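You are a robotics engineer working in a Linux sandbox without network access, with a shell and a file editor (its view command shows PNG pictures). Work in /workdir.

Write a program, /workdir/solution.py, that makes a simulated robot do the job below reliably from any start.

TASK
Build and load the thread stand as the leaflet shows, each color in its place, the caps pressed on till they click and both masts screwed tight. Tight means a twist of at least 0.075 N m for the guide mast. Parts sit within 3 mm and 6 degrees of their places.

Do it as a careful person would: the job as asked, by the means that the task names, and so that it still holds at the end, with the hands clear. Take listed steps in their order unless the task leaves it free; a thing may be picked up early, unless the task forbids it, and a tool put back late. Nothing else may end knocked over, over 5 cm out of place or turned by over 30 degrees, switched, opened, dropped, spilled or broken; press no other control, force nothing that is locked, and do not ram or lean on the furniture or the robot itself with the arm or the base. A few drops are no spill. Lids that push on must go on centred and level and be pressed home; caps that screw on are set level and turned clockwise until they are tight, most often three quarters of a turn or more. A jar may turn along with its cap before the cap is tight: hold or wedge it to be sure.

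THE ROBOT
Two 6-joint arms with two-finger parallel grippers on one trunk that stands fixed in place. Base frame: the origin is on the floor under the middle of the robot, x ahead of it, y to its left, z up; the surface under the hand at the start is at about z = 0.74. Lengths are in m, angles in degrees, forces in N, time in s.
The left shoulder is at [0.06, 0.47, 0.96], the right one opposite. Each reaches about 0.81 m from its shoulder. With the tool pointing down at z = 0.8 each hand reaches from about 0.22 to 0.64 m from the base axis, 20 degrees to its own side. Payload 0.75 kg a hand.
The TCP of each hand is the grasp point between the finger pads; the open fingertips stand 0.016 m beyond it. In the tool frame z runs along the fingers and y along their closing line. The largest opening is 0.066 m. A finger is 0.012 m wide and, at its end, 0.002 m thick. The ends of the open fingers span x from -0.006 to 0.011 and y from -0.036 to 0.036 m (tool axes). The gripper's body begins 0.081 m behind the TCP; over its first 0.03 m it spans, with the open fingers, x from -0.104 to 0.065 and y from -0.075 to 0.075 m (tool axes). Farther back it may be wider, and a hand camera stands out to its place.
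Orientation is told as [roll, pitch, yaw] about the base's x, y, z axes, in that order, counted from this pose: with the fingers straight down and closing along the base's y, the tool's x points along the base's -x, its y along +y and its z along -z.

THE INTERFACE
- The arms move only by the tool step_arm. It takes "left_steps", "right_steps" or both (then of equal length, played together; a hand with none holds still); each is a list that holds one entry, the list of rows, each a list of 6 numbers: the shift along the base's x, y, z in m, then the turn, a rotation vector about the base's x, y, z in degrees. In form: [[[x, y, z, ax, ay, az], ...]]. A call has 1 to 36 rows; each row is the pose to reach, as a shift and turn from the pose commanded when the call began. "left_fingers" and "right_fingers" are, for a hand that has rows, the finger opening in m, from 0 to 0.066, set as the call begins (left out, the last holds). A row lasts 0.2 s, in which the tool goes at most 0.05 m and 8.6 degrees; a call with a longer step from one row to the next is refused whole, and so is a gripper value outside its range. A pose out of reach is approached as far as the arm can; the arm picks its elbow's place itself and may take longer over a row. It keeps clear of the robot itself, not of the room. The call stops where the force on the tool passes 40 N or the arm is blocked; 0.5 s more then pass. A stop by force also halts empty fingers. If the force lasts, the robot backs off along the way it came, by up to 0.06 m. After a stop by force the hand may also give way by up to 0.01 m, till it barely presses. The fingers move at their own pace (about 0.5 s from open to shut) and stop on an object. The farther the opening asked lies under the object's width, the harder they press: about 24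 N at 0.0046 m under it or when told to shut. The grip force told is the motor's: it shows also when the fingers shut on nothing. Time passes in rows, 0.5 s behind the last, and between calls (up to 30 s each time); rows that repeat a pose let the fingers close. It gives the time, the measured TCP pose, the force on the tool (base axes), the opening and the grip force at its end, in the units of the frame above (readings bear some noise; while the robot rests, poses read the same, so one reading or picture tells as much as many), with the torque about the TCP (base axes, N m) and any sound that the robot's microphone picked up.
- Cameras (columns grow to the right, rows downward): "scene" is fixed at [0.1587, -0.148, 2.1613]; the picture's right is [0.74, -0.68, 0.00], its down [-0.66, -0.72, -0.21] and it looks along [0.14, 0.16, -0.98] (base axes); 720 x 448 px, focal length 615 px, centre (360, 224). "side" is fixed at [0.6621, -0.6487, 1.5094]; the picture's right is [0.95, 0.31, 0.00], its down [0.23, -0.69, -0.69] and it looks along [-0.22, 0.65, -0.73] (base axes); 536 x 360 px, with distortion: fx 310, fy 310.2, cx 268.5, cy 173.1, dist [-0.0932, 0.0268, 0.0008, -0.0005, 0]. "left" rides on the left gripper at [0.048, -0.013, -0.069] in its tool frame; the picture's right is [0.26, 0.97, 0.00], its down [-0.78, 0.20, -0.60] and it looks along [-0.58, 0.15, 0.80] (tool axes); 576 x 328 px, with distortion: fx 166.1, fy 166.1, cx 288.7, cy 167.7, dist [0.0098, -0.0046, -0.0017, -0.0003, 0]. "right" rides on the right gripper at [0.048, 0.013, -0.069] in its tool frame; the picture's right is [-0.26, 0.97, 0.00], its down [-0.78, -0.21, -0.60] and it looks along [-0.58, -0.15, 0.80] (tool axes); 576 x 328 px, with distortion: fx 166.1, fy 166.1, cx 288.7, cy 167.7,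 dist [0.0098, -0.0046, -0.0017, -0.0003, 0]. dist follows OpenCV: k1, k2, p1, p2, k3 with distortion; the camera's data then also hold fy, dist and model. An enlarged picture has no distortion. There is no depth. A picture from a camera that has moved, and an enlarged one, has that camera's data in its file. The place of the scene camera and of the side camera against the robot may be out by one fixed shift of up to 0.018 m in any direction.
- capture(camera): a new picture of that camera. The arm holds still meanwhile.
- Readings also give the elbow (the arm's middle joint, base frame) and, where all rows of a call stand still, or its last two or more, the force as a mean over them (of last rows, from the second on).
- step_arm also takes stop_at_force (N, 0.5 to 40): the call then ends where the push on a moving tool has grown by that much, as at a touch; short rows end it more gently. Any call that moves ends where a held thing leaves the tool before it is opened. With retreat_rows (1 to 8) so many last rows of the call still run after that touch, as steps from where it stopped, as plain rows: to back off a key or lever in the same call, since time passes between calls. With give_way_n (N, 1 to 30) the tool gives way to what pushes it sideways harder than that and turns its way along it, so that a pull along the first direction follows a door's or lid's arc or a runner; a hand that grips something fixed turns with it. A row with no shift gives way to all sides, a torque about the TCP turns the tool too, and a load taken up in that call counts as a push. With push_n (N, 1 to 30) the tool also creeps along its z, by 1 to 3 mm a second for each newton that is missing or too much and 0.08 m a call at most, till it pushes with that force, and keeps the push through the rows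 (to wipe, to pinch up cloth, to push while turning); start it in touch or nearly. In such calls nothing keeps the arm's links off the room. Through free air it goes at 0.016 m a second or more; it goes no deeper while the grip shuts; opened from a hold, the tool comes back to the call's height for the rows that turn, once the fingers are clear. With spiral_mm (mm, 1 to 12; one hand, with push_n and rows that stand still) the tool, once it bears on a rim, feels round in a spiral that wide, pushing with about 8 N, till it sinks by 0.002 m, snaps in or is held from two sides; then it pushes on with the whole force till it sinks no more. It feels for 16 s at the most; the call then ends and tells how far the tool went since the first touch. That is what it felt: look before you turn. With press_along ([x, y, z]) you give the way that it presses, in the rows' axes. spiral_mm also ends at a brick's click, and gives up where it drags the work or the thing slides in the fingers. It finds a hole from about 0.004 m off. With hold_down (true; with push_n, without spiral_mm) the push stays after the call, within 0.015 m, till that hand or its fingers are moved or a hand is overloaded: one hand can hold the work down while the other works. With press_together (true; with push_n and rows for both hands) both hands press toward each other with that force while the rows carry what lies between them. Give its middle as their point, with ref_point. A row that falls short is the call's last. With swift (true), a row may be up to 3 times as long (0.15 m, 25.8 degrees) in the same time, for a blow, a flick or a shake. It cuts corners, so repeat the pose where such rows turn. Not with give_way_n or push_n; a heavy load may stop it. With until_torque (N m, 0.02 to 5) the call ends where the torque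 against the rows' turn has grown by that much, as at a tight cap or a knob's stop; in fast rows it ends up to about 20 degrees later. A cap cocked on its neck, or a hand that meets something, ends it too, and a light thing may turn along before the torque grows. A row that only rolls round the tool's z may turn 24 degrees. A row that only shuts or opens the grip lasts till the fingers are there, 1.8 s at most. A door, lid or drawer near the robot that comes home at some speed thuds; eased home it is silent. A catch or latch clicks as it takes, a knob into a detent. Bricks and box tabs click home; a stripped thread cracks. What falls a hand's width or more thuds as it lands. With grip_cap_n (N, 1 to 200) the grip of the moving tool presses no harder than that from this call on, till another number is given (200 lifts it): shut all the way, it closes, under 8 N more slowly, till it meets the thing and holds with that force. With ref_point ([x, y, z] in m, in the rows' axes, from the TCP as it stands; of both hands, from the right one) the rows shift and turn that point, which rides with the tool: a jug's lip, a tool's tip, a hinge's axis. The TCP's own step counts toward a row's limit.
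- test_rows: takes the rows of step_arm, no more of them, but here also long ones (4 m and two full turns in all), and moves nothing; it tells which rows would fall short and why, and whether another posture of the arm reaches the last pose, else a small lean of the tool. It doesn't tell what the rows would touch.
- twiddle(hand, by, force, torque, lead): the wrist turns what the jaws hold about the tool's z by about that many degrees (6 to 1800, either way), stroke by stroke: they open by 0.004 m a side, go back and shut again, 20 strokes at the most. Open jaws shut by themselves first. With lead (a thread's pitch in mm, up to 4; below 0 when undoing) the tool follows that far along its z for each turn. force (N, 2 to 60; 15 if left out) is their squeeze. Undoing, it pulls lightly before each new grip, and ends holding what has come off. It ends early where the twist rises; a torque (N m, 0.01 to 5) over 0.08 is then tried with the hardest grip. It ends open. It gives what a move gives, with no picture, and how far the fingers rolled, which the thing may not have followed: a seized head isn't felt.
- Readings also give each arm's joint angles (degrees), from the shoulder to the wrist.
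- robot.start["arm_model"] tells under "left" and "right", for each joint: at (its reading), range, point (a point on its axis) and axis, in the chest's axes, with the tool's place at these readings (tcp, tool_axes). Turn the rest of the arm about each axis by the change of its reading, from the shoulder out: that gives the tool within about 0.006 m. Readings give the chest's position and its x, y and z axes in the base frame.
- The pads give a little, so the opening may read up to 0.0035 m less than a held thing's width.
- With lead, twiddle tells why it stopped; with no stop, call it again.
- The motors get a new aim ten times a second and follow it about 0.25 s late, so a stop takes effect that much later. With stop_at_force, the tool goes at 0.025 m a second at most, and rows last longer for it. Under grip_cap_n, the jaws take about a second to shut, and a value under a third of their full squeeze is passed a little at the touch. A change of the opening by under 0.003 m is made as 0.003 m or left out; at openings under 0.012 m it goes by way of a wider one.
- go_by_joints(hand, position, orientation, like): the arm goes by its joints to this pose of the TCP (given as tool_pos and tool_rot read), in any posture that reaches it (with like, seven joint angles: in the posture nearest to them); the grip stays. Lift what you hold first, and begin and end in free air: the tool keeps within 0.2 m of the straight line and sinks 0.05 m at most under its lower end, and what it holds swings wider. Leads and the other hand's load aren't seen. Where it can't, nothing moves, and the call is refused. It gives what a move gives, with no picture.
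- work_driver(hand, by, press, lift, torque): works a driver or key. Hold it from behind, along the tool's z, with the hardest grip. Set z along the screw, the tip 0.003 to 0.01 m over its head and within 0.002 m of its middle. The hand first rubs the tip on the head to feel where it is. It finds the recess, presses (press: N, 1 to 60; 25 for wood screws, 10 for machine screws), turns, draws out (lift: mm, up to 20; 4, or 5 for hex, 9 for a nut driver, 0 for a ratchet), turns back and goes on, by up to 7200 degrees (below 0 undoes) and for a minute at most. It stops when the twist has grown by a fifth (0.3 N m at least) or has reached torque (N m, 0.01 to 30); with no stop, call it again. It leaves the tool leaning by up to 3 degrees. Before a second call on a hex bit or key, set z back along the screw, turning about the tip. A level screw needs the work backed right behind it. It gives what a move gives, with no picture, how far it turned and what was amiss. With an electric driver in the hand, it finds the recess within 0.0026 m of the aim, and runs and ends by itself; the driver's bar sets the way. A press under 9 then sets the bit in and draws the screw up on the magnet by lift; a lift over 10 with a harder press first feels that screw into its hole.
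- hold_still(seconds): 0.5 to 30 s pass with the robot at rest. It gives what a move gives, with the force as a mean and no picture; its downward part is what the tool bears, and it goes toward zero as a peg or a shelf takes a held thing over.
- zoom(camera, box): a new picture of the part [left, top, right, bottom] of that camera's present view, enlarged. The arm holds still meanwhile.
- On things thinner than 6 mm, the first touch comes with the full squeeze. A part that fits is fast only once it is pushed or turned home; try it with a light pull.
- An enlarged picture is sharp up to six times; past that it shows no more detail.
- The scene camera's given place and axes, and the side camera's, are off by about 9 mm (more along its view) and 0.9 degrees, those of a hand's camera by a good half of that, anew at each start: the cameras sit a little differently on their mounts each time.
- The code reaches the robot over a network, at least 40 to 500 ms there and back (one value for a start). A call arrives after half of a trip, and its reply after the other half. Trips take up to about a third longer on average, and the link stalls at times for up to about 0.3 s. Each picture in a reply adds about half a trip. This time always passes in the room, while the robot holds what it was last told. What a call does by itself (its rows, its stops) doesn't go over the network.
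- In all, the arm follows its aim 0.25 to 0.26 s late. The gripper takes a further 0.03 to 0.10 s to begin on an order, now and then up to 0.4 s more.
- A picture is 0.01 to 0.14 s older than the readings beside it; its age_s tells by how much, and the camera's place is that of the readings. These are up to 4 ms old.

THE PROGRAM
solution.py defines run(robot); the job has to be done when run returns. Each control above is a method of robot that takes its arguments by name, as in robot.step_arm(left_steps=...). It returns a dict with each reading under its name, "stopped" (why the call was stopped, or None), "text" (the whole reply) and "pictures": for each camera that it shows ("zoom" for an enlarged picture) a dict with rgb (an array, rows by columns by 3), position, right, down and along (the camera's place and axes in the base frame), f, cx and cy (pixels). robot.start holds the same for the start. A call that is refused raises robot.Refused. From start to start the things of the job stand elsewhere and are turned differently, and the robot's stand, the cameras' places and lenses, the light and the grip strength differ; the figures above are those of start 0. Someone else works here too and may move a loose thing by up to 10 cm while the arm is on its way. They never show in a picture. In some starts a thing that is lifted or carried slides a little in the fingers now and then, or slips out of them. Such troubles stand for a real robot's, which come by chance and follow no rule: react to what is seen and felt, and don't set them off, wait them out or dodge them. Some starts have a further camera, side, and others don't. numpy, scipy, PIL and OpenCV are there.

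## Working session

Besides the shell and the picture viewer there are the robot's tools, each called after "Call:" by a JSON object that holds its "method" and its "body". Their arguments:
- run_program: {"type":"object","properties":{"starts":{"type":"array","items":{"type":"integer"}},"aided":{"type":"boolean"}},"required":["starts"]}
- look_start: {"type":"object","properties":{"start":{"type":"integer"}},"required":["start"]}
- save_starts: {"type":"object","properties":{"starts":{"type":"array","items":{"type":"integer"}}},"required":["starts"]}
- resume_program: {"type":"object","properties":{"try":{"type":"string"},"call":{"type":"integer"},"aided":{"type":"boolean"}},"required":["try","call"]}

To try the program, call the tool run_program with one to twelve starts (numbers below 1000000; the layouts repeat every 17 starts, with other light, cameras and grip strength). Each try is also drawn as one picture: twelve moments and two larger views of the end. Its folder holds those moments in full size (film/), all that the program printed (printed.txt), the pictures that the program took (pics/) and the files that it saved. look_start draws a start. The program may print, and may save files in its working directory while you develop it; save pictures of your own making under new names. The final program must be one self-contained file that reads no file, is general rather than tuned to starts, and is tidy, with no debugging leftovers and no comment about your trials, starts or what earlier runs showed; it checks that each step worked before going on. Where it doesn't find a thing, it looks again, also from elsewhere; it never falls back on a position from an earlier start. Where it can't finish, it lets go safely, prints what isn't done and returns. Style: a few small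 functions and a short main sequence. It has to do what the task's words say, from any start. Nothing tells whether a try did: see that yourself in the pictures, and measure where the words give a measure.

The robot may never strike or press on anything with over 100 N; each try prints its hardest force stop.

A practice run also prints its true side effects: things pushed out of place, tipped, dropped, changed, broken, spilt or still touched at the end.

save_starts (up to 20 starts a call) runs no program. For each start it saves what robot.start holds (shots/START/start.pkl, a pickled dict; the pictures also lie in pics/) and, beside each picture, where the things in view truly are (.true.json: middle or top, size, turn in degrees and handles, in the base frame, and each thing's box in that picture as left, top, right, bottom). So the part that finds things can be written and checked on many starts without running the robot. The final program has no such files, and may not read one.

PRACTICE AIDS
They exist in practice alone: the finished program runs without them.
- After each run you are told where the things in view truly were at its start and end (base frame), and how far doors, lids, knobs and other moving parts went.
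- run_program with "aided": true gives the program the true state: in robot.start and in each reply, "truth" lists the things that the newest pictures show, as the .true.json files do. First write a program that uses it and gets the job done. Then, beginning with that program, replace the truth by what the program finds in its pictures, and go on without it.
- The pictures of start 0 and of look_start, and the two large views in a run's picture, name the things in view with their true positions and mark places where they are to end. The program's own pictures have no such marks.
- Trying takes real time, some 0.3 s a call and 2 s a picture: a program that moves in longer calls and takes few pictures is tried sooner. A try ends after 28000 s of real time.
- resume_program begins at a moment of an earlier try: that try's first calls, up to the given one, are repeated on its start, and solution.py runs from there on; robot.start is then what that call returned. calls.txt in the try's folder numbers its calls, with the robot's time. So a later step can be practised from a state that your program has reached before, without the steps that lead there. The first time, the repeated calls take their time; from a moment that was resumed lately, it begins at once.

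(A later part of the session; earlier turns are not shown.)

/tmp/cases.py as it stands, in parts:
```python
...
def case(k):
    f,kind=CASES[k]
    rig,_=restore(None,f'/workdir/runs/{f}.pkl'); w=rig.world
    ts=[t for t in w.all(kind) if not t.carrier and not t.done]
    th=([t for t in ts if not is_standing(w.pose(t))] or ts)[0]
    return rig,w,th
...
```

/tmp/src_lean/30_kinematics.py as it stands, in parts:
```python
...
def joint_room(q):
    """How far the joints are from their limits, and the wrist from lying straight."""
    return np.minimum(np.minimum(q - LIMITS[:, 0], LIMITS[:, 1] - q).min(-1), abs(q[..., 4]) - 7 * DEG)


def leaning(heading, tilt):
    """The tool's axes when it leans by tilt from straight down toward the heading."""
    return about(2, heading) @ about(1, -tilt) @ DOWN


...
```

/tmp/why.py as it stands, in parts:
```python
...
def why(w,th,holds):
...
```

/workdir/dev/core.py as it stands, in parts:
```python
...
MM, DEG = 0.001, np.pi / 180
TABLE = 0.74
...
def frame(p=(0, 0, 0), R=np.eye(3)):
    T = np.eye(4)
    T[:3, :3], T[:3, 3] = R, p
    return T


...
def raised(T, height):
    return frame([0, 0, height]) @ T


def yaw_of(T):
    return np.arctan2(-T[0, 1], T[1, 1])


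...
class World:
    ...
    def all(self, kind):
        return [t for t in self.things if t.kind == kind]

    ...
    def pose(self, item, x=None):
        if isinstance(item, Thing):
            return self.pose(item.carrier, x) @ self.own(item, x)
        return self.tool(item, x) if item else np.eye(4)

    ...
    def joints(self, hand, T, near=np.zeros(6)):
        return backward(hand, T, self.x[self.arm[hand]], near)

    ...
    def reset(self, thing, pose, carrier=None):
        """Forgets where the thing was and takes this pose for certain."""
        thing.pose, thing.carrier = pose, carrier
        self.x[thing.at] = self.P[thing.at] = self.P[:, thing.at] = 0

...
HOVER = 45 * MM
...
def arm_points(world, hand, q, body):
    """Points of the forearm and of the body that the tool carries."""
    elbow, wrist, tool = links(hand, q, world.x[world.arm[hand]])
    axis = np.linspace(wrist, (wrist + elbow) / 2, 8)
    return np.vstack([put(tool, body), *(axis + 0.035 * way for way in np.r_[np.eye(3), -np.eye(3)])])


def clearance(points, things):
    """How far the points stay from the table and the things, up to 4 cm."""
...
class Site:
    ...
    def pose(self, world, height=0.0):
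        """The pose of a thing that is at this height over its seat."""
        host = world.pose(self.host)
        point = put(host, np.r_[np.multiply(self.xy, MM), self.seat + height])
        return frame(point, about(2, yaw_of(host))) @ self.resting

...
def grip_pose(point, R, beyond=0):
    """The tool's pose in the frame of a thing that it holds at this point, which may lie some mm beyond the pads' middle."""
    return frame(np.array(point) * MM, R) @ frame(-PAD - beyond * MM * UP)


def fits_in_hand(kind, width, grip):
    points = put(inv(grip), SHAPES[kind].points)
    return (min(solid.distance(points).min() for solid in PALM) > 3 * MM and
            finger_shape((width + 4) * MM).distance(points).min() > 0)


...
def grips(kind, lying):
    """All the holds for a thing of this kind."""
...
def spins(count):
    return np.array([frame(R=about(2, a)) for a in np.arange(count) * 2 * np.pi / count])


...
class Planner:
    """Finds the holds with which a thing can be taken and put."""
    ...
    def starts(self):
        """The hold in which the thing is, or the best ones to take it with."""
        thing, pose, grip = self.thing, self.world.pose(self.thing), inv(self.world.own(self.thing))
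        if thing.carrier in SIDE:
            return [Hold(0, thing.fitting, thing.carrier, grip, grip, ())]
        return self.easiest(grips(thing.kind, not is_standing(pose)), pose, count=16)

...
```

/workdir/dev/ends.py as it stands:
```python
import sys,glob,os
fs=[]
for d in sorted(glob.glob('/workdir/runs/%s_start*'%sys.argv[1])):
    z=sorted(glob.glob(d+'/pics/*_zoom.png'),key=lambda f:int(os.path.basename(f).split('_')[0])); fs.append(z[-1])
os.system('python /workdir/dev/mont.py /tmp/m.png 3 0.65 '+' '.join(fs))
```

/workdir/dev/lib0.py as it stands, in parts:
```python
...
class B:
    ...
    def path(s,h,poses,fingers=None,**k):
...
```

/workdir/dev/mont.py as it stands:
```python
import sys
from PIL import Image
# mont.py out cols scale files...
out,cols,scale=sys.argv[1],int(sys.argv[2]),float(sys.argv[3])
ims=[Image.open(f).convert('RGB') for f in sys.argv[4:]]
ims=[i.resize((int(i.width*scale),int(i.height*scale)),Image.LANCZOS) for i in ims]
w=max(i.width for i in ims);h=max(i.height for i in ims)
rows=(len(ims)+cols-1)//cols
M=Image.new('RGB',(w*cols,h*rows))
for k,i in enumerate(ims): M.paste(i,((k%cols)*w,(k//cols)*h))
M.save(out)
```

Call:
{"method": "run_program", "body": {"starts": [188,189,190,191,192,193,194,195,196,197,198,199]}}

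```text
start 188: the program ran to its end; ended at 1418 s after 838 calls; force stops 0; side effects: none; picture: runs/056_start188/film.png
truly, at the start (base frame, m): thread stand base middle [0.468, -0.067, 0.759], turned -86.0 degrees; cone pin middle [0.537, -0.292, 0.791], turned -98.0 degrees; cone seat middle [0.313, -0.073, 0.756], turned 101.0 degrees; thread cone middle [0.563, 0.15, 0.775], turned -128.0 degrees; cone pin middle [0.53, -0.342, 0.791], turned -98.0 degrees; cone seat middle [0.519, 0.311, 0.756], turned -73.0 degrees; thread cone middle [0.392, 0.209, 0.775], turned -57.0 degrees; cone pin middle [0.523, -0.391, 0.791], turned -98.0 degrees; cone seat middle [0.352, 0.389, 0.756], turned 32.0 degrees; thread cone middle [0.701, -0.107, 0.775], turned -55.0 degrees; spool pin middle [0.484, -0.31, 0.784], turned -98.0 degrees; thread reel middle [0.307, 0.097, 0.765], turned 27.0 degrees; spool pin middle [0.477, -0.36, 0.784], turned -98.0 degrees; thread reel middle [0.334, 0.008, 0.765], turned -139.0 degrees; wound bobbin middle [0.405, -0.358, 0.746], turned -63.0 degrees; thread guide middle [0.604, -0.097, 0.756], turned -87.0 degrees
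truly, at the end (base frame, m): thread stand base middle [0.465, -0.065, 0.759], turned -86.0 degrees; cone pin middle [0.494, 0.007, 0.793], turned -65.0 degrees; cone seat middle [0.506, -0.132, 0.778], turned 83.0 degrees; thread cone middle [0.495, 0.006, 0.801], turned -135.0 degrees; cone pin middle [0.5, -0.063, 0.793], turned -41.0 degrees; cone seat middle [0.5, -0.063, 0.778], turned -68.0 degrees; thread cone middle [0.5, -0.064, 0.801], turned -70.0 degrees; cone pin middle [0.506, -0.132, 0.793], turned -94.0 degrees; cone seat middle [0.494, 0.007, 0.778], turned 34.0 degrees; thread cone middle [0.507, -0.132, 0.801], turned -61.0 degrees; spool pin middle [0.424, 0.001, 0.786], turned -6.0 degrees; thread reel middle [0.425, 0.001, 0.787], turned 15.0 degrees; spool pin middle [0.435, -0.138, 0.786], turned -80.0 degrees; thread reel middle [0.436, -0.138, 0.787], turned -149.0 degrees; wound bobbin middle [0.43, -0.068, 0.768], turned -39.0 degrees; thread guide middle [0.499, -0.063, 0.927], turned -85.0 degrees
Trying again, as the right arm was held up (stopped in row 7 (right hand): the held thing left the tool; the commanded pose is now the measured one).
Trying again, as the right arm was held up (stopped in row 6 (right hand): the held thing left the tool; the commanded pose is now the measured one).

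start 189: the program ran to its end; ended at 1354 s after 832 calls; force stops 0; side effects: none; picture: runs/056_start189/film.png
truly, at the start (base frame, m): thread stand base middle [0.465, 0.05, 0.759], turned -90.0 degrees; cone pin middle [0.5, -0.17, 0.791], turned -90.0 degrees; cone seat middle [0.321, 0.301, 0.756], turned 116.0 degrees; thread cone middle [0.62, 0.218, 0.775], turned -53.0 degrees; cone pin middle [0.5, -0.22, 0.791], turned -90.0 degrees; cone seat middle [0.418, 0.387, 0.756], turned 137.0 degrees; thread cone middle [0.592, 0.506, 0.775], turned -158.0 degrees; cone pin middle [0.5, -0.27, 0.791], turned -90.0 degrees; cone seat middle [0.407, 0.547, 0.756], turned -123.0 degrees; thread cone middle [0.45, 0.292, 0.775], turned -114.0 degrees; spool pin middle [0.45, -0.195, 0.784], turned -90.0 degrees; thread reel middle [0.318, 0.201, 0.765], turned 161.0 degrees; spool pin middle [0.45, -0.245, 0.784], turned -90.0 degrees; thread reel middle [0.305, 0.106, 0.765], turned 148.0 degrees; wound bobbin middle [0.594, -0.255, 0.746], turned -88.0 degrees; thread guide middle [0.602, -0.007, 0.756], turned -86.0 degrees
truly, at the end (base frame, m): thread stand base middle [0.462, 0.05, 0.759], turned -90.0 degrees; cone pin middle [0.497, 0.119, 0.793], turned -54.0 degrees; cone seat middle [0.497, -0.02, 0.778], turned 154.0 degrees; thread cone middle [0.497, 0.119, 0.801], turned -69.0 degrees; cone pin middle [0.497, 0.049, 0.793], turned -13.0 degrees; cone seat middle [0.497, 0.049, 0.778], turned 160.0 degrees; thread cone middle [0.497, 0.048, 0.801], turned 134.0 degrees; cone pin middle [0.497, -0.02, 0.793], turned -87.0 degrees; cone seat middle [0.497, 0.119, 0.778], turned 163.0 degrees; thread cone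 middle [0.498, -0.021, 0.801], turned -77.0 degrees; spool pin middle [0.427, 0.12, 0.786], turned -36.0 degrees; thread reel middle [0.427, 0.12, 0.787], turned 161.0 degrees; spool pin middle [0.427, -0.021, 0.786], turned -65.0 degrees; thread reel middle [0.427, -0.021, 0.787], turned 132.0 degrees; wound bobbin middle [0.427, 0.05, 0.768], turned -35.0 degrees; thread guide middle [0.497, 0.049, 0.927], turned -90.0 degrees

start 190: the program ran to its end; ended at 1393 s after 833 calls; force stops 0; side effects: none; picture: runs/056_start190/film.png
truly, at the start (base frame, m): thread stand base middle [0.473, -0.047, 0.759], turned -90.0 degrees; cone pin middle [0.49, -0.255, 0.791], turned -91.0 degrees; cone seat middle [0.433, 0.23, 0.756], turned 53.0 degrees; thread cone middle [0.36, -0.009, 0.775], turned 11.0 degrees; cone pin middle [0.489, -0.305, 0.791], turned -91.0 degrees; cone seat middle [0.388, 0.34, 0.756], turned -22.0 degrees; thread cone middle [0.582, 0.299, 0.775], turned 3.0 degrees; cone pin middle [0.489, -0.355, 0.791], turned -91.0 degrees; cone seat middle [0.309, 0.239, 0.756], turned -41.0 degrees; thread cone middle [0.46, 0.435, 0.775], turned 47.0 degrees; spool pin middle [0.44, -0.28, 0.784], turned -91.0 degrees; thread reel middle [0.515, 0.296, 0.765], turned -108.0 degrees; spool pin middle [0.439, -0.33, 0.784], turned -91.0 degrees; thread reel middle [0.343, 0.165, 0.765], turned 139.0 degrees; wound bobbin middle [0.317, -0.355, 0.746], turned -176.0 degrees; thread guide middle [0.616, -0.02, 0.756], turned -78.0 degrees
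truly, at the end (base frame, m): thread stand base middle [0.47, -0.046, 0.759], turned -89.0 degrees; cone pin middle [0.505, 0.024, 0.793], turned 15.0 degrees; cone seat middle [0.507, -0.115, 0.778], turned -34.0 degrees; thread cone middle [0.505, 0.023, 0.801], turned 22.0 degrees; cone pin middle [0.505, -0.046, 0.793], turned -43.0 degrees; cone seat middle [0.505, 0.024, 0.778], turned -78.0 degrees; thread cone middle [0.506, -0.046, 0.801], turned -76.0 degrees; cone pin middle [0.507, -0.115, 0.793], turned -44.0 degrees; cone seat middle [0.505, -0.046, 0.778], turned -4.0 degrees; thread cone middle [0.508, -0.115, 0.801], turned -57.0 degrees; spool pin middle [0.434, 0.024, 0.786], turned -28.0 degrees; thread reel middle [0.435, 0.024, 0.787], turned -129.0 degrees; spool pin middle [0.436, -0.117, 0.786], turned -75.0 degrees; thread reel middle [0.437, -0.117, 0.787], turned 102.0 degrees; wound bobbin middle [0.436, -0.046, 0.768], turned -160.0 degrees; thread guide middle [0.505, -0.045, 0.927], turned -89.0 degrees

start 191: the program ran to its end; ended at 1488 s after 842 calls; force stops 0; side effects: none; picture: runs/056_start191/film.png
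truly, at the start (base frame, m): thread stand base middle [0.475, -0.008, 0.759], turned 89.0 degrees; cone pin middle [0.503, -0.23, 0.791], turned -95.0 degrees; cone seat middle [0.324, -0.126, 0.756], turned 158.0 degrees; thread cone middle [0.35, 0.433, 0.775], turned -129.0 degrees; cone pin middle [0.499, -0.28, 0.791], turned -95.0 degrees; cone seat middle [0.56, 0.476, 0.756], turned -155.0 degrees; thread cone middle [0.515, 0.275, 0.775], turned -5.0 degrees; cone pin middle [0.495, -0.33, 0.791], turned -95.0 degrees; cone seat middle [0.302, 0.202, 0.756], turned -23.0 degrees; thread cone middle [0.385, 0.291, 0.775], turned -9.0 degrees; spool pin middle [0.451, -0.251, 0.784], turned -95.0 degrees; thread reel middle [0.581, 0.391, 0.765], turned -177.0 degrees; spool pin middle [0.447, -0.301, 0.784], turned -95.0 degrees; thread reel middle [0.584, 0.18, 0.765], turned -104.0 degrees; wound bobbin middle [0.675, -0.215, 0.746], turned 77.0 degrees; thread guide middle [0.617, -0.019, 0.756], turned -80.0 degrees
truly, at the end (base frame, m): thread stand base middle [0.467, -0.006, 0.759], turned 90.0 degrees; cone pin middle [0.433, 0.064, 0.793], turned -28.0 degrees; cone seat middle [0.432, -0.076, 0.778], turned 153.0 degrees; thread cone middle [0.432, -0.076, 0.801], turned 154.0 degrees; cone pin middle [0.433, -0.006, 0.793], turned -38.0 degrees; cone seat middle [0.433, 0.064, 0.778], turned 154.0 degrees; thread cone middle [0.433, -0.006, 0.801], turned -64.0 degrees; cone pin middle [0.432, -0.076, 0.793], turned -57.0 degrees; cone seat middle [0.433, -0.006, 0.778], turned 33.0 degrees; thread cone middle [0.433, 0.064, 0.801], turned -46.0 degrees; spool pin middle [0.502, 0.064, 0.786], turned -16.0 degrees; thread reel middle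 [0.502, -0.076, 0.787], turned 145.0 degrees; spool pin middle [0.502, -0.076, 0.786], turned -100.0 degrees; thread reel middle [0.502, 0.065, 0.787], turned -92.0 degrees; wound bobbin middle [0.503, -0.006, 0.768], turned 138.0 degrees; thread guide middle [0.433, -0.006, 0.927], turned -90.0 degrees
Trying again, as the red cone is not where it was.
Trying again, as the bobbin does not sit in its place.

start 192: the program ran to its end; ended at 1569 s after 947 calls; force stops 0; side effects: none; picture: runs/056_start192/film.png
truly, at the start (base frame, m): thread stand base middle [0.47, -0.112, 0.759], turned -90.0 degrees; cone pin middle [0.49, -0.344, 0.791], turned -92.0 degrees; cone seat middle [0.389, 0.142, 0.756], turned -122.0 degrees; thread cone middle [0.651, 0.109, 0.775], turned 107.0 degrees; cone pin middle [0.489, -0.394, 0.791], turned -92.0 degrees; cone seat middle [0.351, 0.22, 0.756], turned 94.0 degrees; thread cone middle [0.499, 0.18, 0.775], turned 117.0 degrees; cone pin middle [0.487, -0.444, 0.791], turned -92.0 degrees; cone seat middle [0.565, 0.304, 0.756], turned 52.0 degrees; thread cone middle [0.467, 0.095, 0.775], turned 151.0 degrees; spool pin middle [0.44, -0.367, 0.784], turned -92.0 degrees; thread reel middle [0.312, 0.357, 0.765], turned 6.0 degrees; spool pin middle [0.438, -0.417, 0.784], turned -92.0 degrees; thread reel middle [0.615, 0.206, 0.765], turned 52.0 degrees; wound bobbin middle [0.686, -0.35, 0.746], turned 55.0 degrees; thread guide middle [0.616, -0.084, 0.756], turned -105.0 degrees
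truly, at the end (base frame, m): thread stand base middle [0.466, -0.109, 0.759], turned -89.0 degrees; cone pin middle [0.5, -0.039, 0.793], turned -36.0 degrees; cone seat middle [0.502, -0.179, 0.778], turned -165.0 degrees; thread cone middle [0.501, -0.039, 0.801], turned 86.0 degrees; cone pin middle [0.5, -0.109, 0.793], turned -46.0 degrees; cone seat middle [0.501, -0.11, 0.778], turned 164.0 degrees; thread cone middle [0.5, -0.109, 0.801], turned -92.0 degrees; cone pin middle [0.501, -0.179, 0.793], turned -47.0 degrees; cone seat middle [0.5, -0.039, 0.778], turned 10.0 degrees; thread cone middle [0.502, -0.179, 0.801], turned -178.0 degrees; spool pin middle [0.43, -0.04, 0.786], turned -77.0 degrees; thread reel middle [0.43, -0.04, 0.787], turned 20.0 degrees; spool pin middle [0.431, -0.179, 0.786], turned -73.0 degrees; thread reel middle [0.431, -0.179, 0.787], turned -7.0 degrees; wound bobbin middle [0.431, -0.11, 0.768], turned 38.0 degrees; thread guide middle [0.5, -0.109, 0.927], turned -89.0 degrees
Trying again, as the seat is not where it was.
Trying again, as the left arm was held up (stopped in row 7 (left hand): the held thing left the tool; the commanded pose is now the measured one).
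Trying again, as the yellow cone does not sit in its place.

start 193: the program ran to its end; ended at 1601 s after 1071 calls; force stops 0; side effects: ts mast on the floor; picture: runs/056_start193/film.png
truly, at the start (base frame, m): thread stand base middle [0.471, -0.091, 0.759], turned -87.0 degrees; cone pin middle [0.443, -0.293, 0.791], turned -73.0 degrees; cone seat middle [0.333, 0.167, 0.756], turned -47.0 degrees; thread cone middle [0.715, 0.135, 0.775], turned -92.0 degrees; cone pin middle [0.458, -0.341, 0.791], turned -73.0 degrees; cone seat middle [0.314, 0.026, 0.756], turned -49.0 degrees; thread cone middle [0.565, 0.257, 0.775], turned -136.0 degrees; cone pin middle [0.472, -0.389, 0.791], turned -73.0 degrees; cone seat middle [0.489, 0.392, 0.756], turned 170.0 degrees; thread cone middle [0.352, 0.333, 0.775], turned -111.0 degrees; spool pin middle [0.403, -0.331, 0.784], turned -73.0 degrees; thread reel middle [0.634, 0.131, 0.765], turned -159.0 degrees; spool pin middle [0.417, -0.379, 0.784], turned -73.0 degrees; thread reel middle [0.357, -0.175, 0.765], turned -83.0 degrees; wound bobbin middle [0.296, -0.139, 0.746], turned -19.0 degrees; thread guide middle [0.604, -0.09, 0.756], turned -91.0 degrees
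truly, at the end (base frame, m): thread stand base middle [0.469, -0.09, 0.759], turned -86.0 degrees; cone pin middle [0.499, -0.018, 0.793], turned 3.0 degrees; cone seat middle [0.504, -0.088, 0.778], turned -110.0 degrees; thread cone middle [0.5, -0.019, 0.801], turned -137.0 degrees; cone pin middle [0.504, -0.088, 0.793], turned -27.0 degrees; cone seat middle [0.509, -0.157, 0.778], turned -73.0 degrees; thread cone middle [0.505, -0.089, 0.801], turned 153.0 degrees; cone pin middle [0.509, -0.157, 0.793], turned -40.0 degrees; cone seat middle [0.499, -0.018, 0.778], turned 137.0 degrees; thread cone middle [0.51, -0.157, 0.801], turned 130.0 degrees; spool pin middle [0.429, -0.023, 0.786], turned -41.0 degrees; thread reel middle [0.429, -0.023, 0.787], turned 167.0 degrees; spool pin middle [0.439, -0.163, 0.786], turned -80.0 degrees; thread reel middle [0.439, -0.163, 0.787], turned -77.0 degrees; wound bobbin middle [0.434, -0.093, 0.768], turned -41.0 degrees; thread guide middle [0.604, -0.09, 0.756], turned -91.0 degrees
Trying again, as the cap does not sit in its place.
Trying again, as the right arm was held up (stopped in row 6 (right hand): the held thing left the tool; the commanded pose is now the measured one).
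Trying again, as the fingers missed the mast.
Trying again, as no hand can bring the mast to its place.
Trying again, as no hand can bring the mast to its place.
Trying again, as the fingers missed the mast.
Trying again, as the fingers missed the mast.
Giving up, as no hand can bring the mast to its place. Not in place: guide, mast.

start 194: the program ran to its end; ended at 1432 s after 860 calls; force stops 0; side effects: none; picture: runs/056_start194/film.png
truly, at the start (base frame, m): thread stand base middle [0.47, 0.038, 0.759], turned -96.0 degrees; cone pin middle [0.535, -0.167, 0.791], turned -83.0 degrees; cone seat middle [0.619, 0.351, 0.756], turned 0.0 degrees; thread cone middle [0.314, 0.063, 0.775], turned -85.0 degrees; cone pin middle [0.541, -0.217, 0.791], turned -83.0 degrees; cone seat middle [0.385, 0.331, 0.756], turned -37.0 degrees; thread cone middle [0.338, 0.203, 0.775], turned -59.0 degrees; cone pin middle [0.547, -0.267, 0.791], turned -83.0 degrees; cone seat middle [0.352, 0.477, 0.756], turned 51.0 degrees; thread cone middle [0.527, 0.265, 0.775], turned 176.0 degrees; spool pin middle [0.488, -0.198, 0.784], turned -83.0 degrees; thread reel middle [0.709, 0.215, 0.765], turned 89.0 degrees; spool pin middle [0.495, -0.248, 0.784], turned -83.0 degrees; thread reel middle [0.624, 0.242, 0.765], turned 55.0 degrees; wound bobbin middle [0.453, -0.425, 0.746], turned 140.0 degrees; thread guide middle [0.641, -0.033, 0.756], turned -100.0 degrees
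truly, at the end (base frame, m): thread stand base middle [0.468, 0.042, 0.759], turned -95.0 degrees; cone pin middle [0.509, 0.108, 0.793], turned 9.0 degrees; cone seat middle [0.503, 0.039, 0.778], turned -1.0 degrees; thread cone middle [0.509, 0.108, 0.801], turned -71.0 degrees; cone pin middle [0.503, 0.039, 0.793], turned -38.0 degrees; cone seat middle [0.497, -0.031, 0.778], turned -34.0 degrees; thread cone middle [0.504, 0.039, 0.801], turned -11.0 degrees; cone pin middle [0.497, -0.031, 0.793], turned -49.0 degrees; cone seat middle [0.509, 0.108, 0.778], turned 64.0 degrees; thread cone middle [0.497, -0.031, 0.801], turned 134.0 degrees; spool pin middle [0.439, 0.114, 0.786], turned -52.0 degrees; thread reel middle [0.439, 0.114, 0.787], turned 127.0 degrees; spool pin middle [0.427, -0.025, 0.786], turned -67.0 degrees; thread reel middle [0.428, -0.025, 0.787], turned 28.0 degrees; wound bobbin middle [0.433, 0.044, 0.768], turned 141.0 degrees; thread guide middle [0.502, 0.038, 0.927], turned -95.0 degrees
Trying again, as the seat is not where it was.

start 195: the program ran to its end; ended at 1906 s after 896 calls; force stops 0; side effects: none; picture: runs/056_start195/film.png
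truly, at the start (base frame, m): thread stand base middle [0.475, -0.112, 0.759], turned -89.0 degrees; cone pin middle [0.504, -0.313, 0.791], turned -91.0 degrees; cone seat middle [0.322, 0.061, 0.756], turned -141.0 degrees; thread cone middle [0.347, -0.083, 0.775], turned 138.0 degrees; cone pin middle [0.503, -0.363, 0.791], turned -91.0 degrees; cone seat middle [0.405, 0.36, 0.756], turned 118.0 degrees; thread cone middle [0.429, 0.118, 0.775], turned 162.0 degrees; cone pin middle [0.502, -0.413, 0.791], turned -91.0 degrees; cone seat middle [0.354, 0.14, 0.756], turned 63.0 degrees; thread cone middle [0.308, 0.265, 0.775], turned -35.0 degrees; spool pin middle [0.454, -0.337, 0.784], turned -91.0 degrees; thread reel middle [0.542, 0.247, 0.765], turned -25.0 degrees; spool pin middle [0.453, -0.387, 0.784], turned -91.0 degrees; thread reel middle [0.518, 0.093, 0.765], turned -133.0 degrees; wound bobbin middle [0.46, -0.469, 0.746], turned 147.0 degrees; thread guide middle [0.598, -0.085, 0.756], turned -92.0 degrees
truly, at the end (base frame, m): thread stand base middle [0.47, -0.11, 0.759], turned -90.0 degrees; cone pin middle [0.505, -0.04, 0.793], turned -30.0 degrees; cone seat middle [0.506, -0.18, 0.778], turned -179.0 degrees; thread cone middle [0.505, -0.041, 0.801], turned 158.0 degrees; cone pin middle [0.505, -0.11, 0.793], turned -49.0 degrees; cone seat middle [0.505, -0.04, 0.778], turned 55.0 degrees; thread cone middle [0.505, -0.109, 0.801], turned 89.0 degrees; cone pin middle [0.506, -0.18, 0.793], turned -46.0 degrees; cone seat middle [0.505, -0.11, 0.778], turned 9.0 degrees; thread cone middle [0.507, -0.18, 0.801], turned -66.0 degrees; spool pin middle [0.435, -0.041, 0.786], turned -44.0 degrees; thread reel middle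 [0.435, -0.041, 0.787], turned -23.0 degrees; spool pin middle [0.436, -0.18, 0.786], turned -69.0 degrees; thread reel middle [0.436, -0.18, 0.787], turned -125.0 degrees; wound bobbin middle [0.435, -0.11, 0.768], turned 136.0 degrees; thread guide middle [0.506, -0.11, 0.927], turned -90.0 degrees
Trying again, as the green reel is not where it was.

start 196: the program ran to its end; ended at 1355 s after 840 calls; force stops 0; side effects: none; picture: runs/056_start196/film.png
truly, at the start (base frame, m): thread stand base middle [0.476, -0.072, 0.759], turned -93.0 degrees; cone pin middle [0.5, -0.27, 0.791], turned -90.0 degrees; cone seat middle [0.374, 0.132, 0.756], turned 113.0 degrees; thread cone middle [0.512, 0.202, 0.775], turned 17.0 degrees; cone pin middle [0.5, -0.32, 0.791], turned -90.0 degrees; cone seat middle [0.338, 0.296, 0.756], turned 121.0 degrees; thread cone middle [0.359, 0.38, 0.775], turned 17.0 degrees; cone pin middle [0.5, -0.37, 0.791], turned -90.0 degrees; cone seat middle [0.63, 0.296, 0.756], turned -163.0 degrees; thread cone middle [0.422, 0.225, 0.775], turned -41.0 degrees; spool pin middle [0.45, -0.295, 0.784], turned -90.0 degrees; thread reel middle [0.323, 0.201, 0.765], turned 3.0 degrees; spool pin middle [0.45, -0.345, 0.784], turned -90.0 degrees; thread reel middle [0.45, 0.314, 0.765], turned 121.0 degrees; wound bobbin middle [0.334, -0.292, 0.746], turned 152.0 degrees; thread guide middle [0.62, -0.111, 0.756], turned -94.0 degrees
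truly, at the end (base frame, m): thread stand base middle [0.473, -0.071, 0.759], turned -93.0 degrees; cone pin middle [0.511, -0.003, 0.793], turned -48.0 degrees; cone seat middle [0.505, -0.143, 0.778], turned 60.0 degrees; thread cone middle [0.51, -0.003, 0.801], turned 45.0 degrees; cone pin middle [0.508, -0.073, 0.793], turned -36.0 degrees; cone seat middle [0.511, -0.003, 0.778], turned 74.0 degrees; thread cone middle [0.508, -0.074, 0.801], turned -29.0 degrees; cone pin middle [0.504, -0.143, 0.793], turned -56.0 degrees; cone seat middle [0.508, -0.073, 0.778], turned 165.0 degrees; thread cone middle [0.504, -0.142, 0.801], turned -65.0 degrees; spool pin middle [0.442, 0.0, 0.786], turned -32.0 degrees; thread reel middle [0.442, 0.0, 0.787], turned 15.0 degrees; spool pin middle [0.435, -0.14, 0.786], turned -74.0 degrees; thread reel middle [0.435, -0.139, 0.787], turned 81.0 degrees; wound bobbin middle [0.438, -0.069, 0.768], turned 108.0 degrees; thread guide middle [0.508, -0.073, 0.927], turned -93.0 degrees

start 197: the program ran to its end; ended at 1563 s after 821 calls; force stops 0; side effects: none; picture: runs/056_start197/film.png
truly, at the start (base frame, m): thread stand base middle [0.461, -0.058, 0.759], turned -91.0 degrees; cone pin middle [0.46, -0.277, 0.791], turned -87.0 degrees; cone seat middle [0.402, 0.256, 0.756], turned -147.0 degrees; thread cone middle [0.286, 0.247, 0.775], turned -158.0 degrees; cone pin middle [0.463, -0.327, 0.791], turned -87.0 degrees; cone seat middle [0.323, 0.046, 0.756], turned -130.0 degrees; thread cone middle [0.456, 0.162, 0.775], turned 139.0 degrees; cone pin middle [0.465, -0.377, 0.791], turned -87.0 degrees; cone seat middle [0.329, 0.159, 0.756], turned 105.0 degrees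; thread cone middle [0.364, 0.463, 0.775], turned -177.0 degrees; spool pin middle [0.411, -0.305, 0.784], turned -87.0 degrees; thread reel middle [0.57, 0.212, 0.765], turned 13.0 degrees; spool pin middle [0.414, -0.355, 0.784], turned -87.0 degrees; thread reel middle [0.502, 0.312, 0.765], turned -127.0 degrees; wound bobbin middle [0.655, -0.35, 0.746], turned 146.0 degrees; thread guide middle [0.605, -0.05, 0.756], turned -90.0 degrees
truly, at the end (base frame, m): thread stand base middle [0.456, -0.058, 0.759], turned -91.0 degrees; cone pin middle [0.492, 0.012, 0.793], turned -33.0 degrees; cone seat middle [0.492, 0.012, 0.778], turned -131.0 degrees; thread cone middle [0.493, 0.012, 0.801], turned -112.0 degrees; cone pin middle [0.491, -0.059, 0.793], turned -31.0 degrees; cone seat middle [0.491, -0.128, 0.778], turned -150.0 degrees; thread cone middle [0.492, -0.058, 0.801], turned 154.0 degrees; cone pin middle [0.491, -0.129, 0.793], turned -52.0 degrees; cone seat middle [0.491, -0.058, 0.778], turned 59.0 degrees; thread cone middle [0.491, -0.128, 0.801], turned 76.0 degrees; spool pin middle [0.422, 0.012, 0.786], turned -46.0 degrees; thread reel middle [0.422, 0.012, 0.787], turned -10.0 degrees; spool pin middle [0.421, -0.128, 0.786], turned -68.0 degrees; thread reel middle [0.421, -0.128, 0.787], turned -139.0 degrees; wound bobbin middle [0.422, -0.058, 0.768], turned 132.0 degrees; thread guide middle [0.491, -0.059, 0.927], turned -91.0 degrees

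start 198: the program ran to its end; ended at 1340 s after 800 calls; force stops 0; side effects: none; picture: runs/056_start198/film.png
truly, at the start (base frame, m): thread stand base middle [0.478, -0.012, 0.759], turned -89.0 degrees; cone pin middle [0.434, -0.218, 0.791], turned -100.0 degrees; cone seat middle [0.313, 0.318, 0.756], turned -86.0 degrees; thread cone middle [0.409, 0.383, 0.775], turned -174.0 degrees; cone pin middle [0.425, -0.268, 0.791], turned -100.0 degrees; cone seat middle [0.356, 0.082, 0.756], turned -49.0 degrees; thread cone middle [0.437, 0.206, 0.775], turned -92.0 degrees; cone pin middle [0.416, -0.317, 0.791], turned -100.0 degrees; cone seat middle [0.356, 0.205, 0.756], turned 122.0 degrees; thread cone middle [0.501, 0.315, 0.775], turned 166.0 degrees; spool pin middle [0.38, -0.234, 0.784], turned -100.0 degrees; thread reel middle [0.626, 0.375, 0.765], turned -17.0 degrees; spool pin middle [0.371, -0.283, 0.784], turned -100.0 degrees; thread reel middle [0.588, 0.483, 0.765], turned 153.0 degrees; wound bobbin middle [0.3, -0.203, 0.746], turned -169.0 degrees; thread guide middle [0.614, 0.035, 0.756], turned -93.0 degrees
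truly, at the end (base frame, m): thread stand base middle [0.472, -0.013, 0.759], turned -89.0 degrees; cone pin middle [0.507, 0.057, 0.793], turned -2.0 degrees; cone seat middle [0.507, 0.057, 0.778], turned -85.0 degrees; thread cone middle [0.507, 0.056, 0.801], turned 113.0 degrees; cone pin middle [0.507, -0.013, 0.793], turned -35.0 degrees; cone seat middle [0.508, -0.083, 0.778], turned -71.0 degrees; thread cone middle [0.508, -0.014, 0.801], turned -47.0 degrees; cone pin middle [0.508, -0.083, 0.793], turned -94.0 degrees; cone seat middle [0.508, -0.013, 0.778], turned 129.0 degrees; thread cone middle [0.509, -0.083, 0.801], turned 92.0 degrees; spool pin middle [0.437, 0.056, 0.786], turned -131.0 degrees; thread reel middle [0.437, 0.056, 0.787], turned -61.0 degrees; spool pin middle [0.438, -0.083, 0.786], turned -67.0 degrees; thread reel middle [0.439, -0.083, 0.787], turned 139.0 degrees; wound bobbin middle [0.438, -0.013, 0.768], turned 120.0 degrees; thread guide middle [0.507, -0.012, 0.927], turned -89.0 degrees

start 199: the program ran to its end; ended at 728 s after 475 calls; force stops 0; side effects: none; picture: runs/056_start199/film.png
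truly, at the start (base frame, m): thread stand base middle [0.476, 0.023, 0.759], turned -91.0 degrees; cone pin middle [0.503, -0.206, 0.791], turned -90.0 degrees; cone seat middle [0.626, 0.421, 0.756], turned -57.0 degrees; thread cone middle [0.339, 0.173, 0.775], turned -45.0 degrees; cone pin middle [0.503, -0.256, 0.791], turned -90.0 degrees; cone seat middle [0.315, 0.394, 0.756], turned 57.0 degrees; thread cone middle [0.404, 0.392, 0.775], turned -79.0 degrees; cone pin middle [0.503, -0.306, 0.791], turned -90.0 degrees; cone seat middle [0.616, 0.321, 0.756], turned -158.0 degrees; thread cone middle [0.354, -0.02, 0.775], turned 38.0 degrees; spool pin middle [0.453, -0.231, 0.784], turned -90.0 degrees; thread reel middle [0.307, 0.299, 0.765], turned -60.0 degrees; spool pin middle [0.453, -0.281, 0.784], turned -90.0 degrees; thread reel middle [0.694, 0.154, 0.765], turned -102.0 degrees; wound bobbin middle [0.338, -0.289, 0.746], turned -32.0 degrees; thread guide middle [0.604, -0.007, 0.756], turned -91.0 degrees
truly, at the end (base frame, m): thread stand base middle [0.476, 0.023, 0.759], turned -91.0 degrees; cone pin middle [0.514, 0.092, 0.793], turned 9.0 degrees; cone seat middle [0.511, 0.022, 0.778], turned -87.0 degrees; thread cone middle [0.512, 0.092, 0.801], turned -35.0 degrees; cone pin middle [0.511, 0.022, 0.793], turned 2.0 degrees; cone seat middle [0.513, 0.092, 0.778], turned 99.0 degrees; thread cone middle [0.51, 0.021, 0.801], turned -53.0 degrees; cone pin middle [0.509, -0.047, 0.793], turned -108.0 degrees; cone seat middle [0.509, -0.047, 0.778], turned 169.0 degrees; thread cone middle [0.51, -0.047, 0.801], turned 73.0 degrees; spool pin middle [0.443, 0.094, 0.786], turned -24.0 degrees; thread reel middle [0.307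, 0.299, 0.765], turned -60.0 degrees; spool pin middle [0.439, -0.046, 0.786], turned -76.0 degrees; thread reel middle [0.763, 0.145, 0.765], turned -108.0 degrees; wound bobbin middle [0.338, -0.289, 0.746], turned -32.0 degrees; thread guide middle [0.604, -0.007, 0.756], turned -91.0 degrees
Trying again, as the right arm was held up (stopped in row 3 (right hand): the held thing left the tool; the commanded pose is now the measured one).
Trying again, as the left arm was held up (stopped in row 6 (left hand): the held thing left the tool; the commanded pose is now the measured one).
Trying again, as the pink reel is not where it was.
Trying again, as no hand can bring the pink reel to its place.
Trying again, as no hand can bring the pink reel to its place.
Trying again, as no hand can bring the pink reel to its place.
Trying again, as no hand can bring the pink reel to its place.
Trying again, as no hand can bring the pink reel to its place.
Giving up, as no hand can bring the pink reel to its place. Not in place: guide, cap, cap, green reel, pink reel, mast, mast, bobbin.
```

```bash
cd /workdir; cmp solution.py dev/final_056.py && echo same; python dev/ends.py 056; cat runs/056_start199/printed.txt | head -5; wc -l runs/056_start193/calls.txt; head -5 runs/056_start193/calls.txt
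```

```text
same
Trying again, as the right arm was held up (stopped in row 3 (right hand): the held thing left the tool; the commanded pose is now the measured one).
Trying again, as the left arm was held up (stopped in row 6 (left hand): the held thing left the tool; the commanded pose is now the measured one).
Trying again, as the pink reel is not where it was.
Trying again, as no hand can bring the pink reel to its place.
Trying again, as no hand can bring the pink reel to its place.
1071 runs/056_start193/calls.txt
1 3.4 s step_arm
2 6.8 s step_arm
3 7.0 s zoom
4 7.1 s zoom
5 7.3 s zoom
```

View /tmp/m.png

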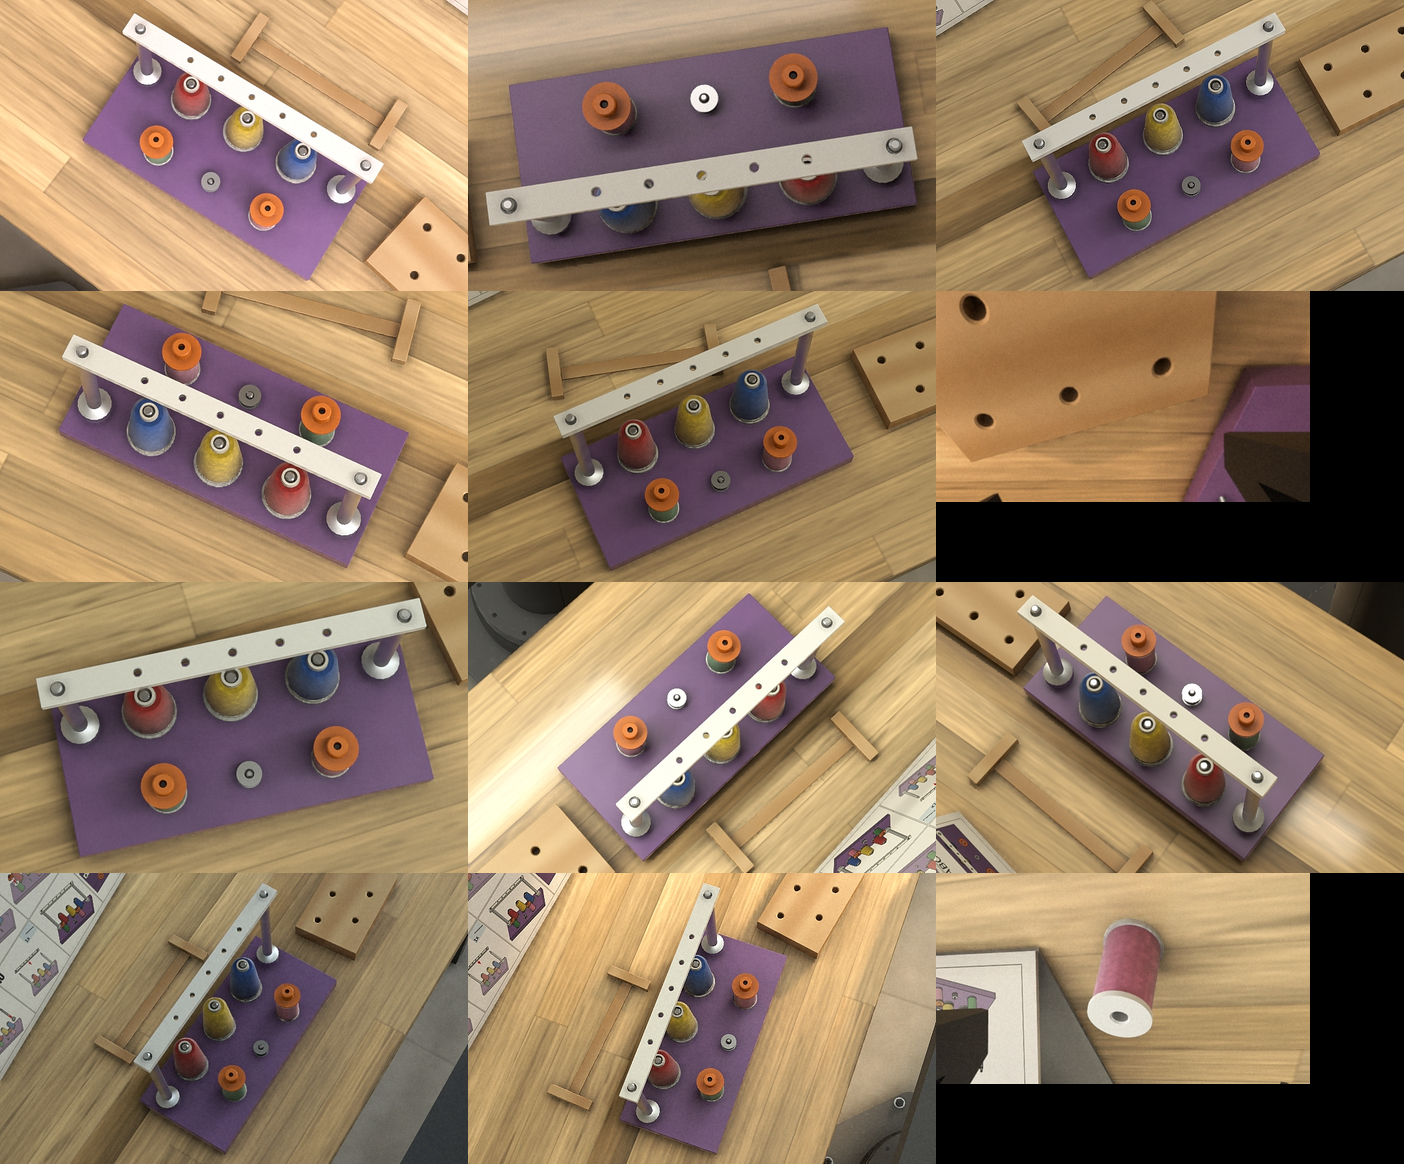

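```bash
cd /workdir && cat > /tmp/p199.py <<'E'
import sys; sys.path.insert(0,'/tmp')
from cases import *
from why import why
rig,w,_=case('182'); th=[t for t in w.all('reel')][0]
print('leaflet',w.pose(w.all('leaflet')[0])[:3,3],yaw_of(w.pose(w.all('leaflet')[0]))/DEG)
for x in (.70,.73,.745,.763,.78):
    w.reset(th,frame([x,.145,TABLE])); P=Planner(w,th); st=P.starts()
    print(x,[(h.hand[0],round(float(h.cost),1),round(float(np.degrees(np.arccos(-h.grip[2,2]))))) for h in st])
w.reset(th,frame([.763,.145,TABLE])); why(w,th,grips('reel',False)); P=Planner(w,th)
for tilt,hgt in product((57,65,70,75,80,85),(36,42)):
    g=grip_pose([0,0,hgt],leaning(0,tilt*DEG)); tools=w.pose(th)@spins(96)@g
    low=w.joints('left',tools); high=w.joints('left',raised(tools,HOVER),low); r=np.minimum(joint_room(low),joint_room(high)); i=r.argmax()
    pts=arm_points(w,'left',low[i],P.body)
    print(tilt,hgt,fits_in_hand('reel',31.5,g),'room %.1f low %.1f high %.1f n %d'%(r[i]/DEG,joint_room(low[i])/DEG,joint_room(high[i])/DEG,(r>0).sum()),np.round(low[i]/DEG),'table %.1f'%((pts[:,2].min()-TABLE)/MM),'clear %.1f'%(clearance(pts,P.things)/MM))
E
timeout 100 python /tmp/p199.py; cat src/30_kinematics.py; grep -v "zoom$\|step_arm$" runs/056_start193/calls.txt | tail -22
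```

```text
leaflet [ 0.759 -0.127  0.74 ] -1.3295398485362153
0.7 [('l', 0.8, 50), ('l', 1.3, 65), ('l', 1.4, 43), ('l', 1.7, 57)]
0.73 [('l', 4.5, 57), ('l', 7.8, 65)]
0.745 []
0.763 []
0.78 []
[('reach', 80)]
[]
57 36 True room -7.4 low -7.4 high -6.4 n 0 [ -32.   76.   25.   38.  122. -130.] table 49.0 clear 40.0
57 42 True room -7.1 low -7.1 high -6.7 n 0 [ -32.   76.   25.   38.  123. -130.] table 53.0 clear 40.0
65 36 True room -6.8 low -6.8 high -0.3 n 0 [-23.  75.  36. -29.   6.  28.] table 13.3 clear 15.3
65 42 True room -5.9 low -5.9 high 0.5 n 0 [-23.  74.  37. -28.   6.  27.] table 19.3 clear 21.3
70 36 True room -6.8 low -6.8 high -5.2 n 0 [-23.  75.  40.  19.  -4. -20.] table 5.0 clear 7.0
70 42 True room -5.8 low -5.8 high -5.5 n 0 [-23.  74.  40.  20.  -3. -21.] table 11.0 clear 13.0
75 36 True room -7.7 low -7.7 high -0.6 n 0 [-23.  76.  41.   7. -11.  -8.] table -3.0 clear -1.0
75 42 True room -6.7 low -6.7 high 0.2 n 0 [-23.  75.  42.   7. -11.  -8.] table 3.0 clear 5.0
80 36 True room -9.4 low -9.4 high -2.0 n 0 [-23.  78.  41.   4. -18.  -5.] table -10.7 clear -8.7
80 42 True room -8.4 low -8.4 high -1.1 n 0 [-23.  77.  42.   4. -18.  -5.] table -4.7 clear -2.7
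85 36 True room -12.0 low -12.0 high -4.0 n 0 [-23.  81.  40.   2. -24.  -4.] table -18.1 clear -16.1
85 42 True room -10.8 low -10.8 high -3.1 n 0 [-23.  79.  41.   2. -24.  -4.] table -12.1 clear -10.1

# ---------------------------------------------------------------- kinematics

SIDE = {'left': 1, 'right': -1}
OTHER = {'left': 'right', 'right': 'left'}
SHOULDER = {hand: np.array([0.06, 0.47 * side, 0.96]) for hand, side in SIDE.items()}
UPPER, FOREARM, WRIST = np.array([0.06, 0, 0.3]), 0.3, 0.1997
FLANGE = np.array([[0, 0, 1.0], [0, 1, 0], [-1, 0, 0]])
DOWN = np.diag([-1.0, 1, -1])
LIMITS = np.array([[-170, 170], [-95, 68.5], [28, 165], [-150, 150], [-98, 118], [-168, 168]]) * DEG

# An arm's errors: joint zeros, their passing changes, the shoulder's place, link lengths, the camera's seat.
ZEROS, DRIFT, STAND, LINKS, SEAT = slice(0, 6), slice(6, 12), slice(12, 18), slice(18, 20), slice(20, 26)
DRIFT_SPREAD = np.array([0.04, 0.05, 0.06, 0.15, 0.15, 0.15]) * DEG
ARM_SPREAD = np.r_[np.array([1, 1, 1.2, 3, 3, 3]) * DEG, DRIFT_SPREAD, [8 * MM] * 3, [0.3 * DEG] * 3,
                   [1.5 * MM] * 2, [5 * MM] * 3, [0.4 * DEG] * 3]
NO_ERRORS = np.zeros(len(ARM_SPREAD))


def about(axis, angle):
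    return turn(np.eye(3)[axis] * angle)


def links(hand, q, errors=NO_ERRORS):
    """Elbow, wrist and tool pose at the joint readings q."""
    q = q + errors[ZEROS] + errors[DRIFT]
    R = turn(errors[STAND][3:]) @ about(2, q[0]) @ about(1, q[1])
    elbow = SHOULDER[hand] + errors[STAND][:3] + R @ (UPPER + errors[LINKS][0] * UP)
    R = R @ about(1, q[2] - np.pi / 2)
    wrist = elbow + R[:, 0] * (FOREARM + errors[LINKS][1])
    R = R @ about(0, q[3]) @ about(1, q[4]) @ about(0, q[5]) @ FLANGE
    return elbow, wrist, frame(wrist + WRIST * R[:, 2], R)


def forward(hand, q, errors=NO_ERRORS):
    return links(hand, q, errors)[2]


def backward(hand, T, errors=NO_ERRORS, near=np.zeros(6)):
    """The joint readings, nearest to near, for one or many tool poses; the arm is stretched if they are too far."""
    T = inv(frame(SHOULDER[hand] + errors[STAND][:3], turn(errors[STAND][3:]))) @ T
    x, y, z = (T[..., :3, 3] - WRIST * T[..., :3, 2]).T
    elbow, forearm = UPPER + errors[LINKS][0] * UP, FOREARM + errors[LINKS][1]
    upper, crank = norm(elbow), np.arctan2(elbow[0], elbow[2])
    bend = np.arccos(np.clip((x * x + y * y + z * z - upper ** 2 - forearm ** 2) / (2 * upper * forearm), -1, 0.972))
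    waist = np.arctan2(y, x)
    lean = np.arctan2(np.hypot(x, y), z) - np.arctan2(forearm * np.sin(bend), upper + forearm * np.cos(bend))
    back = Rotation.from_euler('yz', np.array([lean + bend - np.pi / 2, waist]).T).inv().as_matrix()
    M = np.moveaxis(back @ T[..., :3, :3] @ FLANGE.T, (-2, -1), (0, 1))
    q = [waist, lean - crank, bend + crank, np.arctan2(M[1, 0], -M[2, 0]), np.arccos(np.clip(M[0, 0], -1, 1)),
         np.arctan2(M[0, 1], M[0, 2])]
    q = np.array(q).T
    q, flipped = [(v - errors[ZEROS] - errors[DRIFT] + np.pi) % (2 * np.pi) - np.pi
                  for v in (q, q * [1, 1, 1, 1, -1, 1] + [0, 0, 0, np.pi, 0, np.pi])]
    return np.where((norm(q - near, axis=-1) <= norm(flipped - near, axis=-1))[..., None], q, flipped)


def joint_room(q):
    """How far the joints are from their limits, and the wrist from lying straight."""
    return np.minimum(np.minimum(q - LIMITS[:, 0], LIMITS[:, 1] - q).min(-1), abs(q[..., 4]) - 7 * DEG)


def leaning(heading, tilt):
    """The tool's axes when it leans by tilt from straight down toward the heading."""
    return about(2, heading) @ about(1, -tilt) @ DOWN


def bearing(hand, p):
    return np.arctan2(p[1] - SHOULDER[hand][1], p[0] - SHOULDER[hand][0])

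170 264.4 s go_by_joints
180 277.5 s go_by_joints
202 306.3 s go_by_joints
212 321.2 s go_by_joints
250 377.7 s go_by_joints
260 391.8 s go_by_joints
398 587.3 s go_by_joints
408 602.5 s go_by_joints
561 795.5 s go_by_joints
572 814.2 s go_by_joints
```

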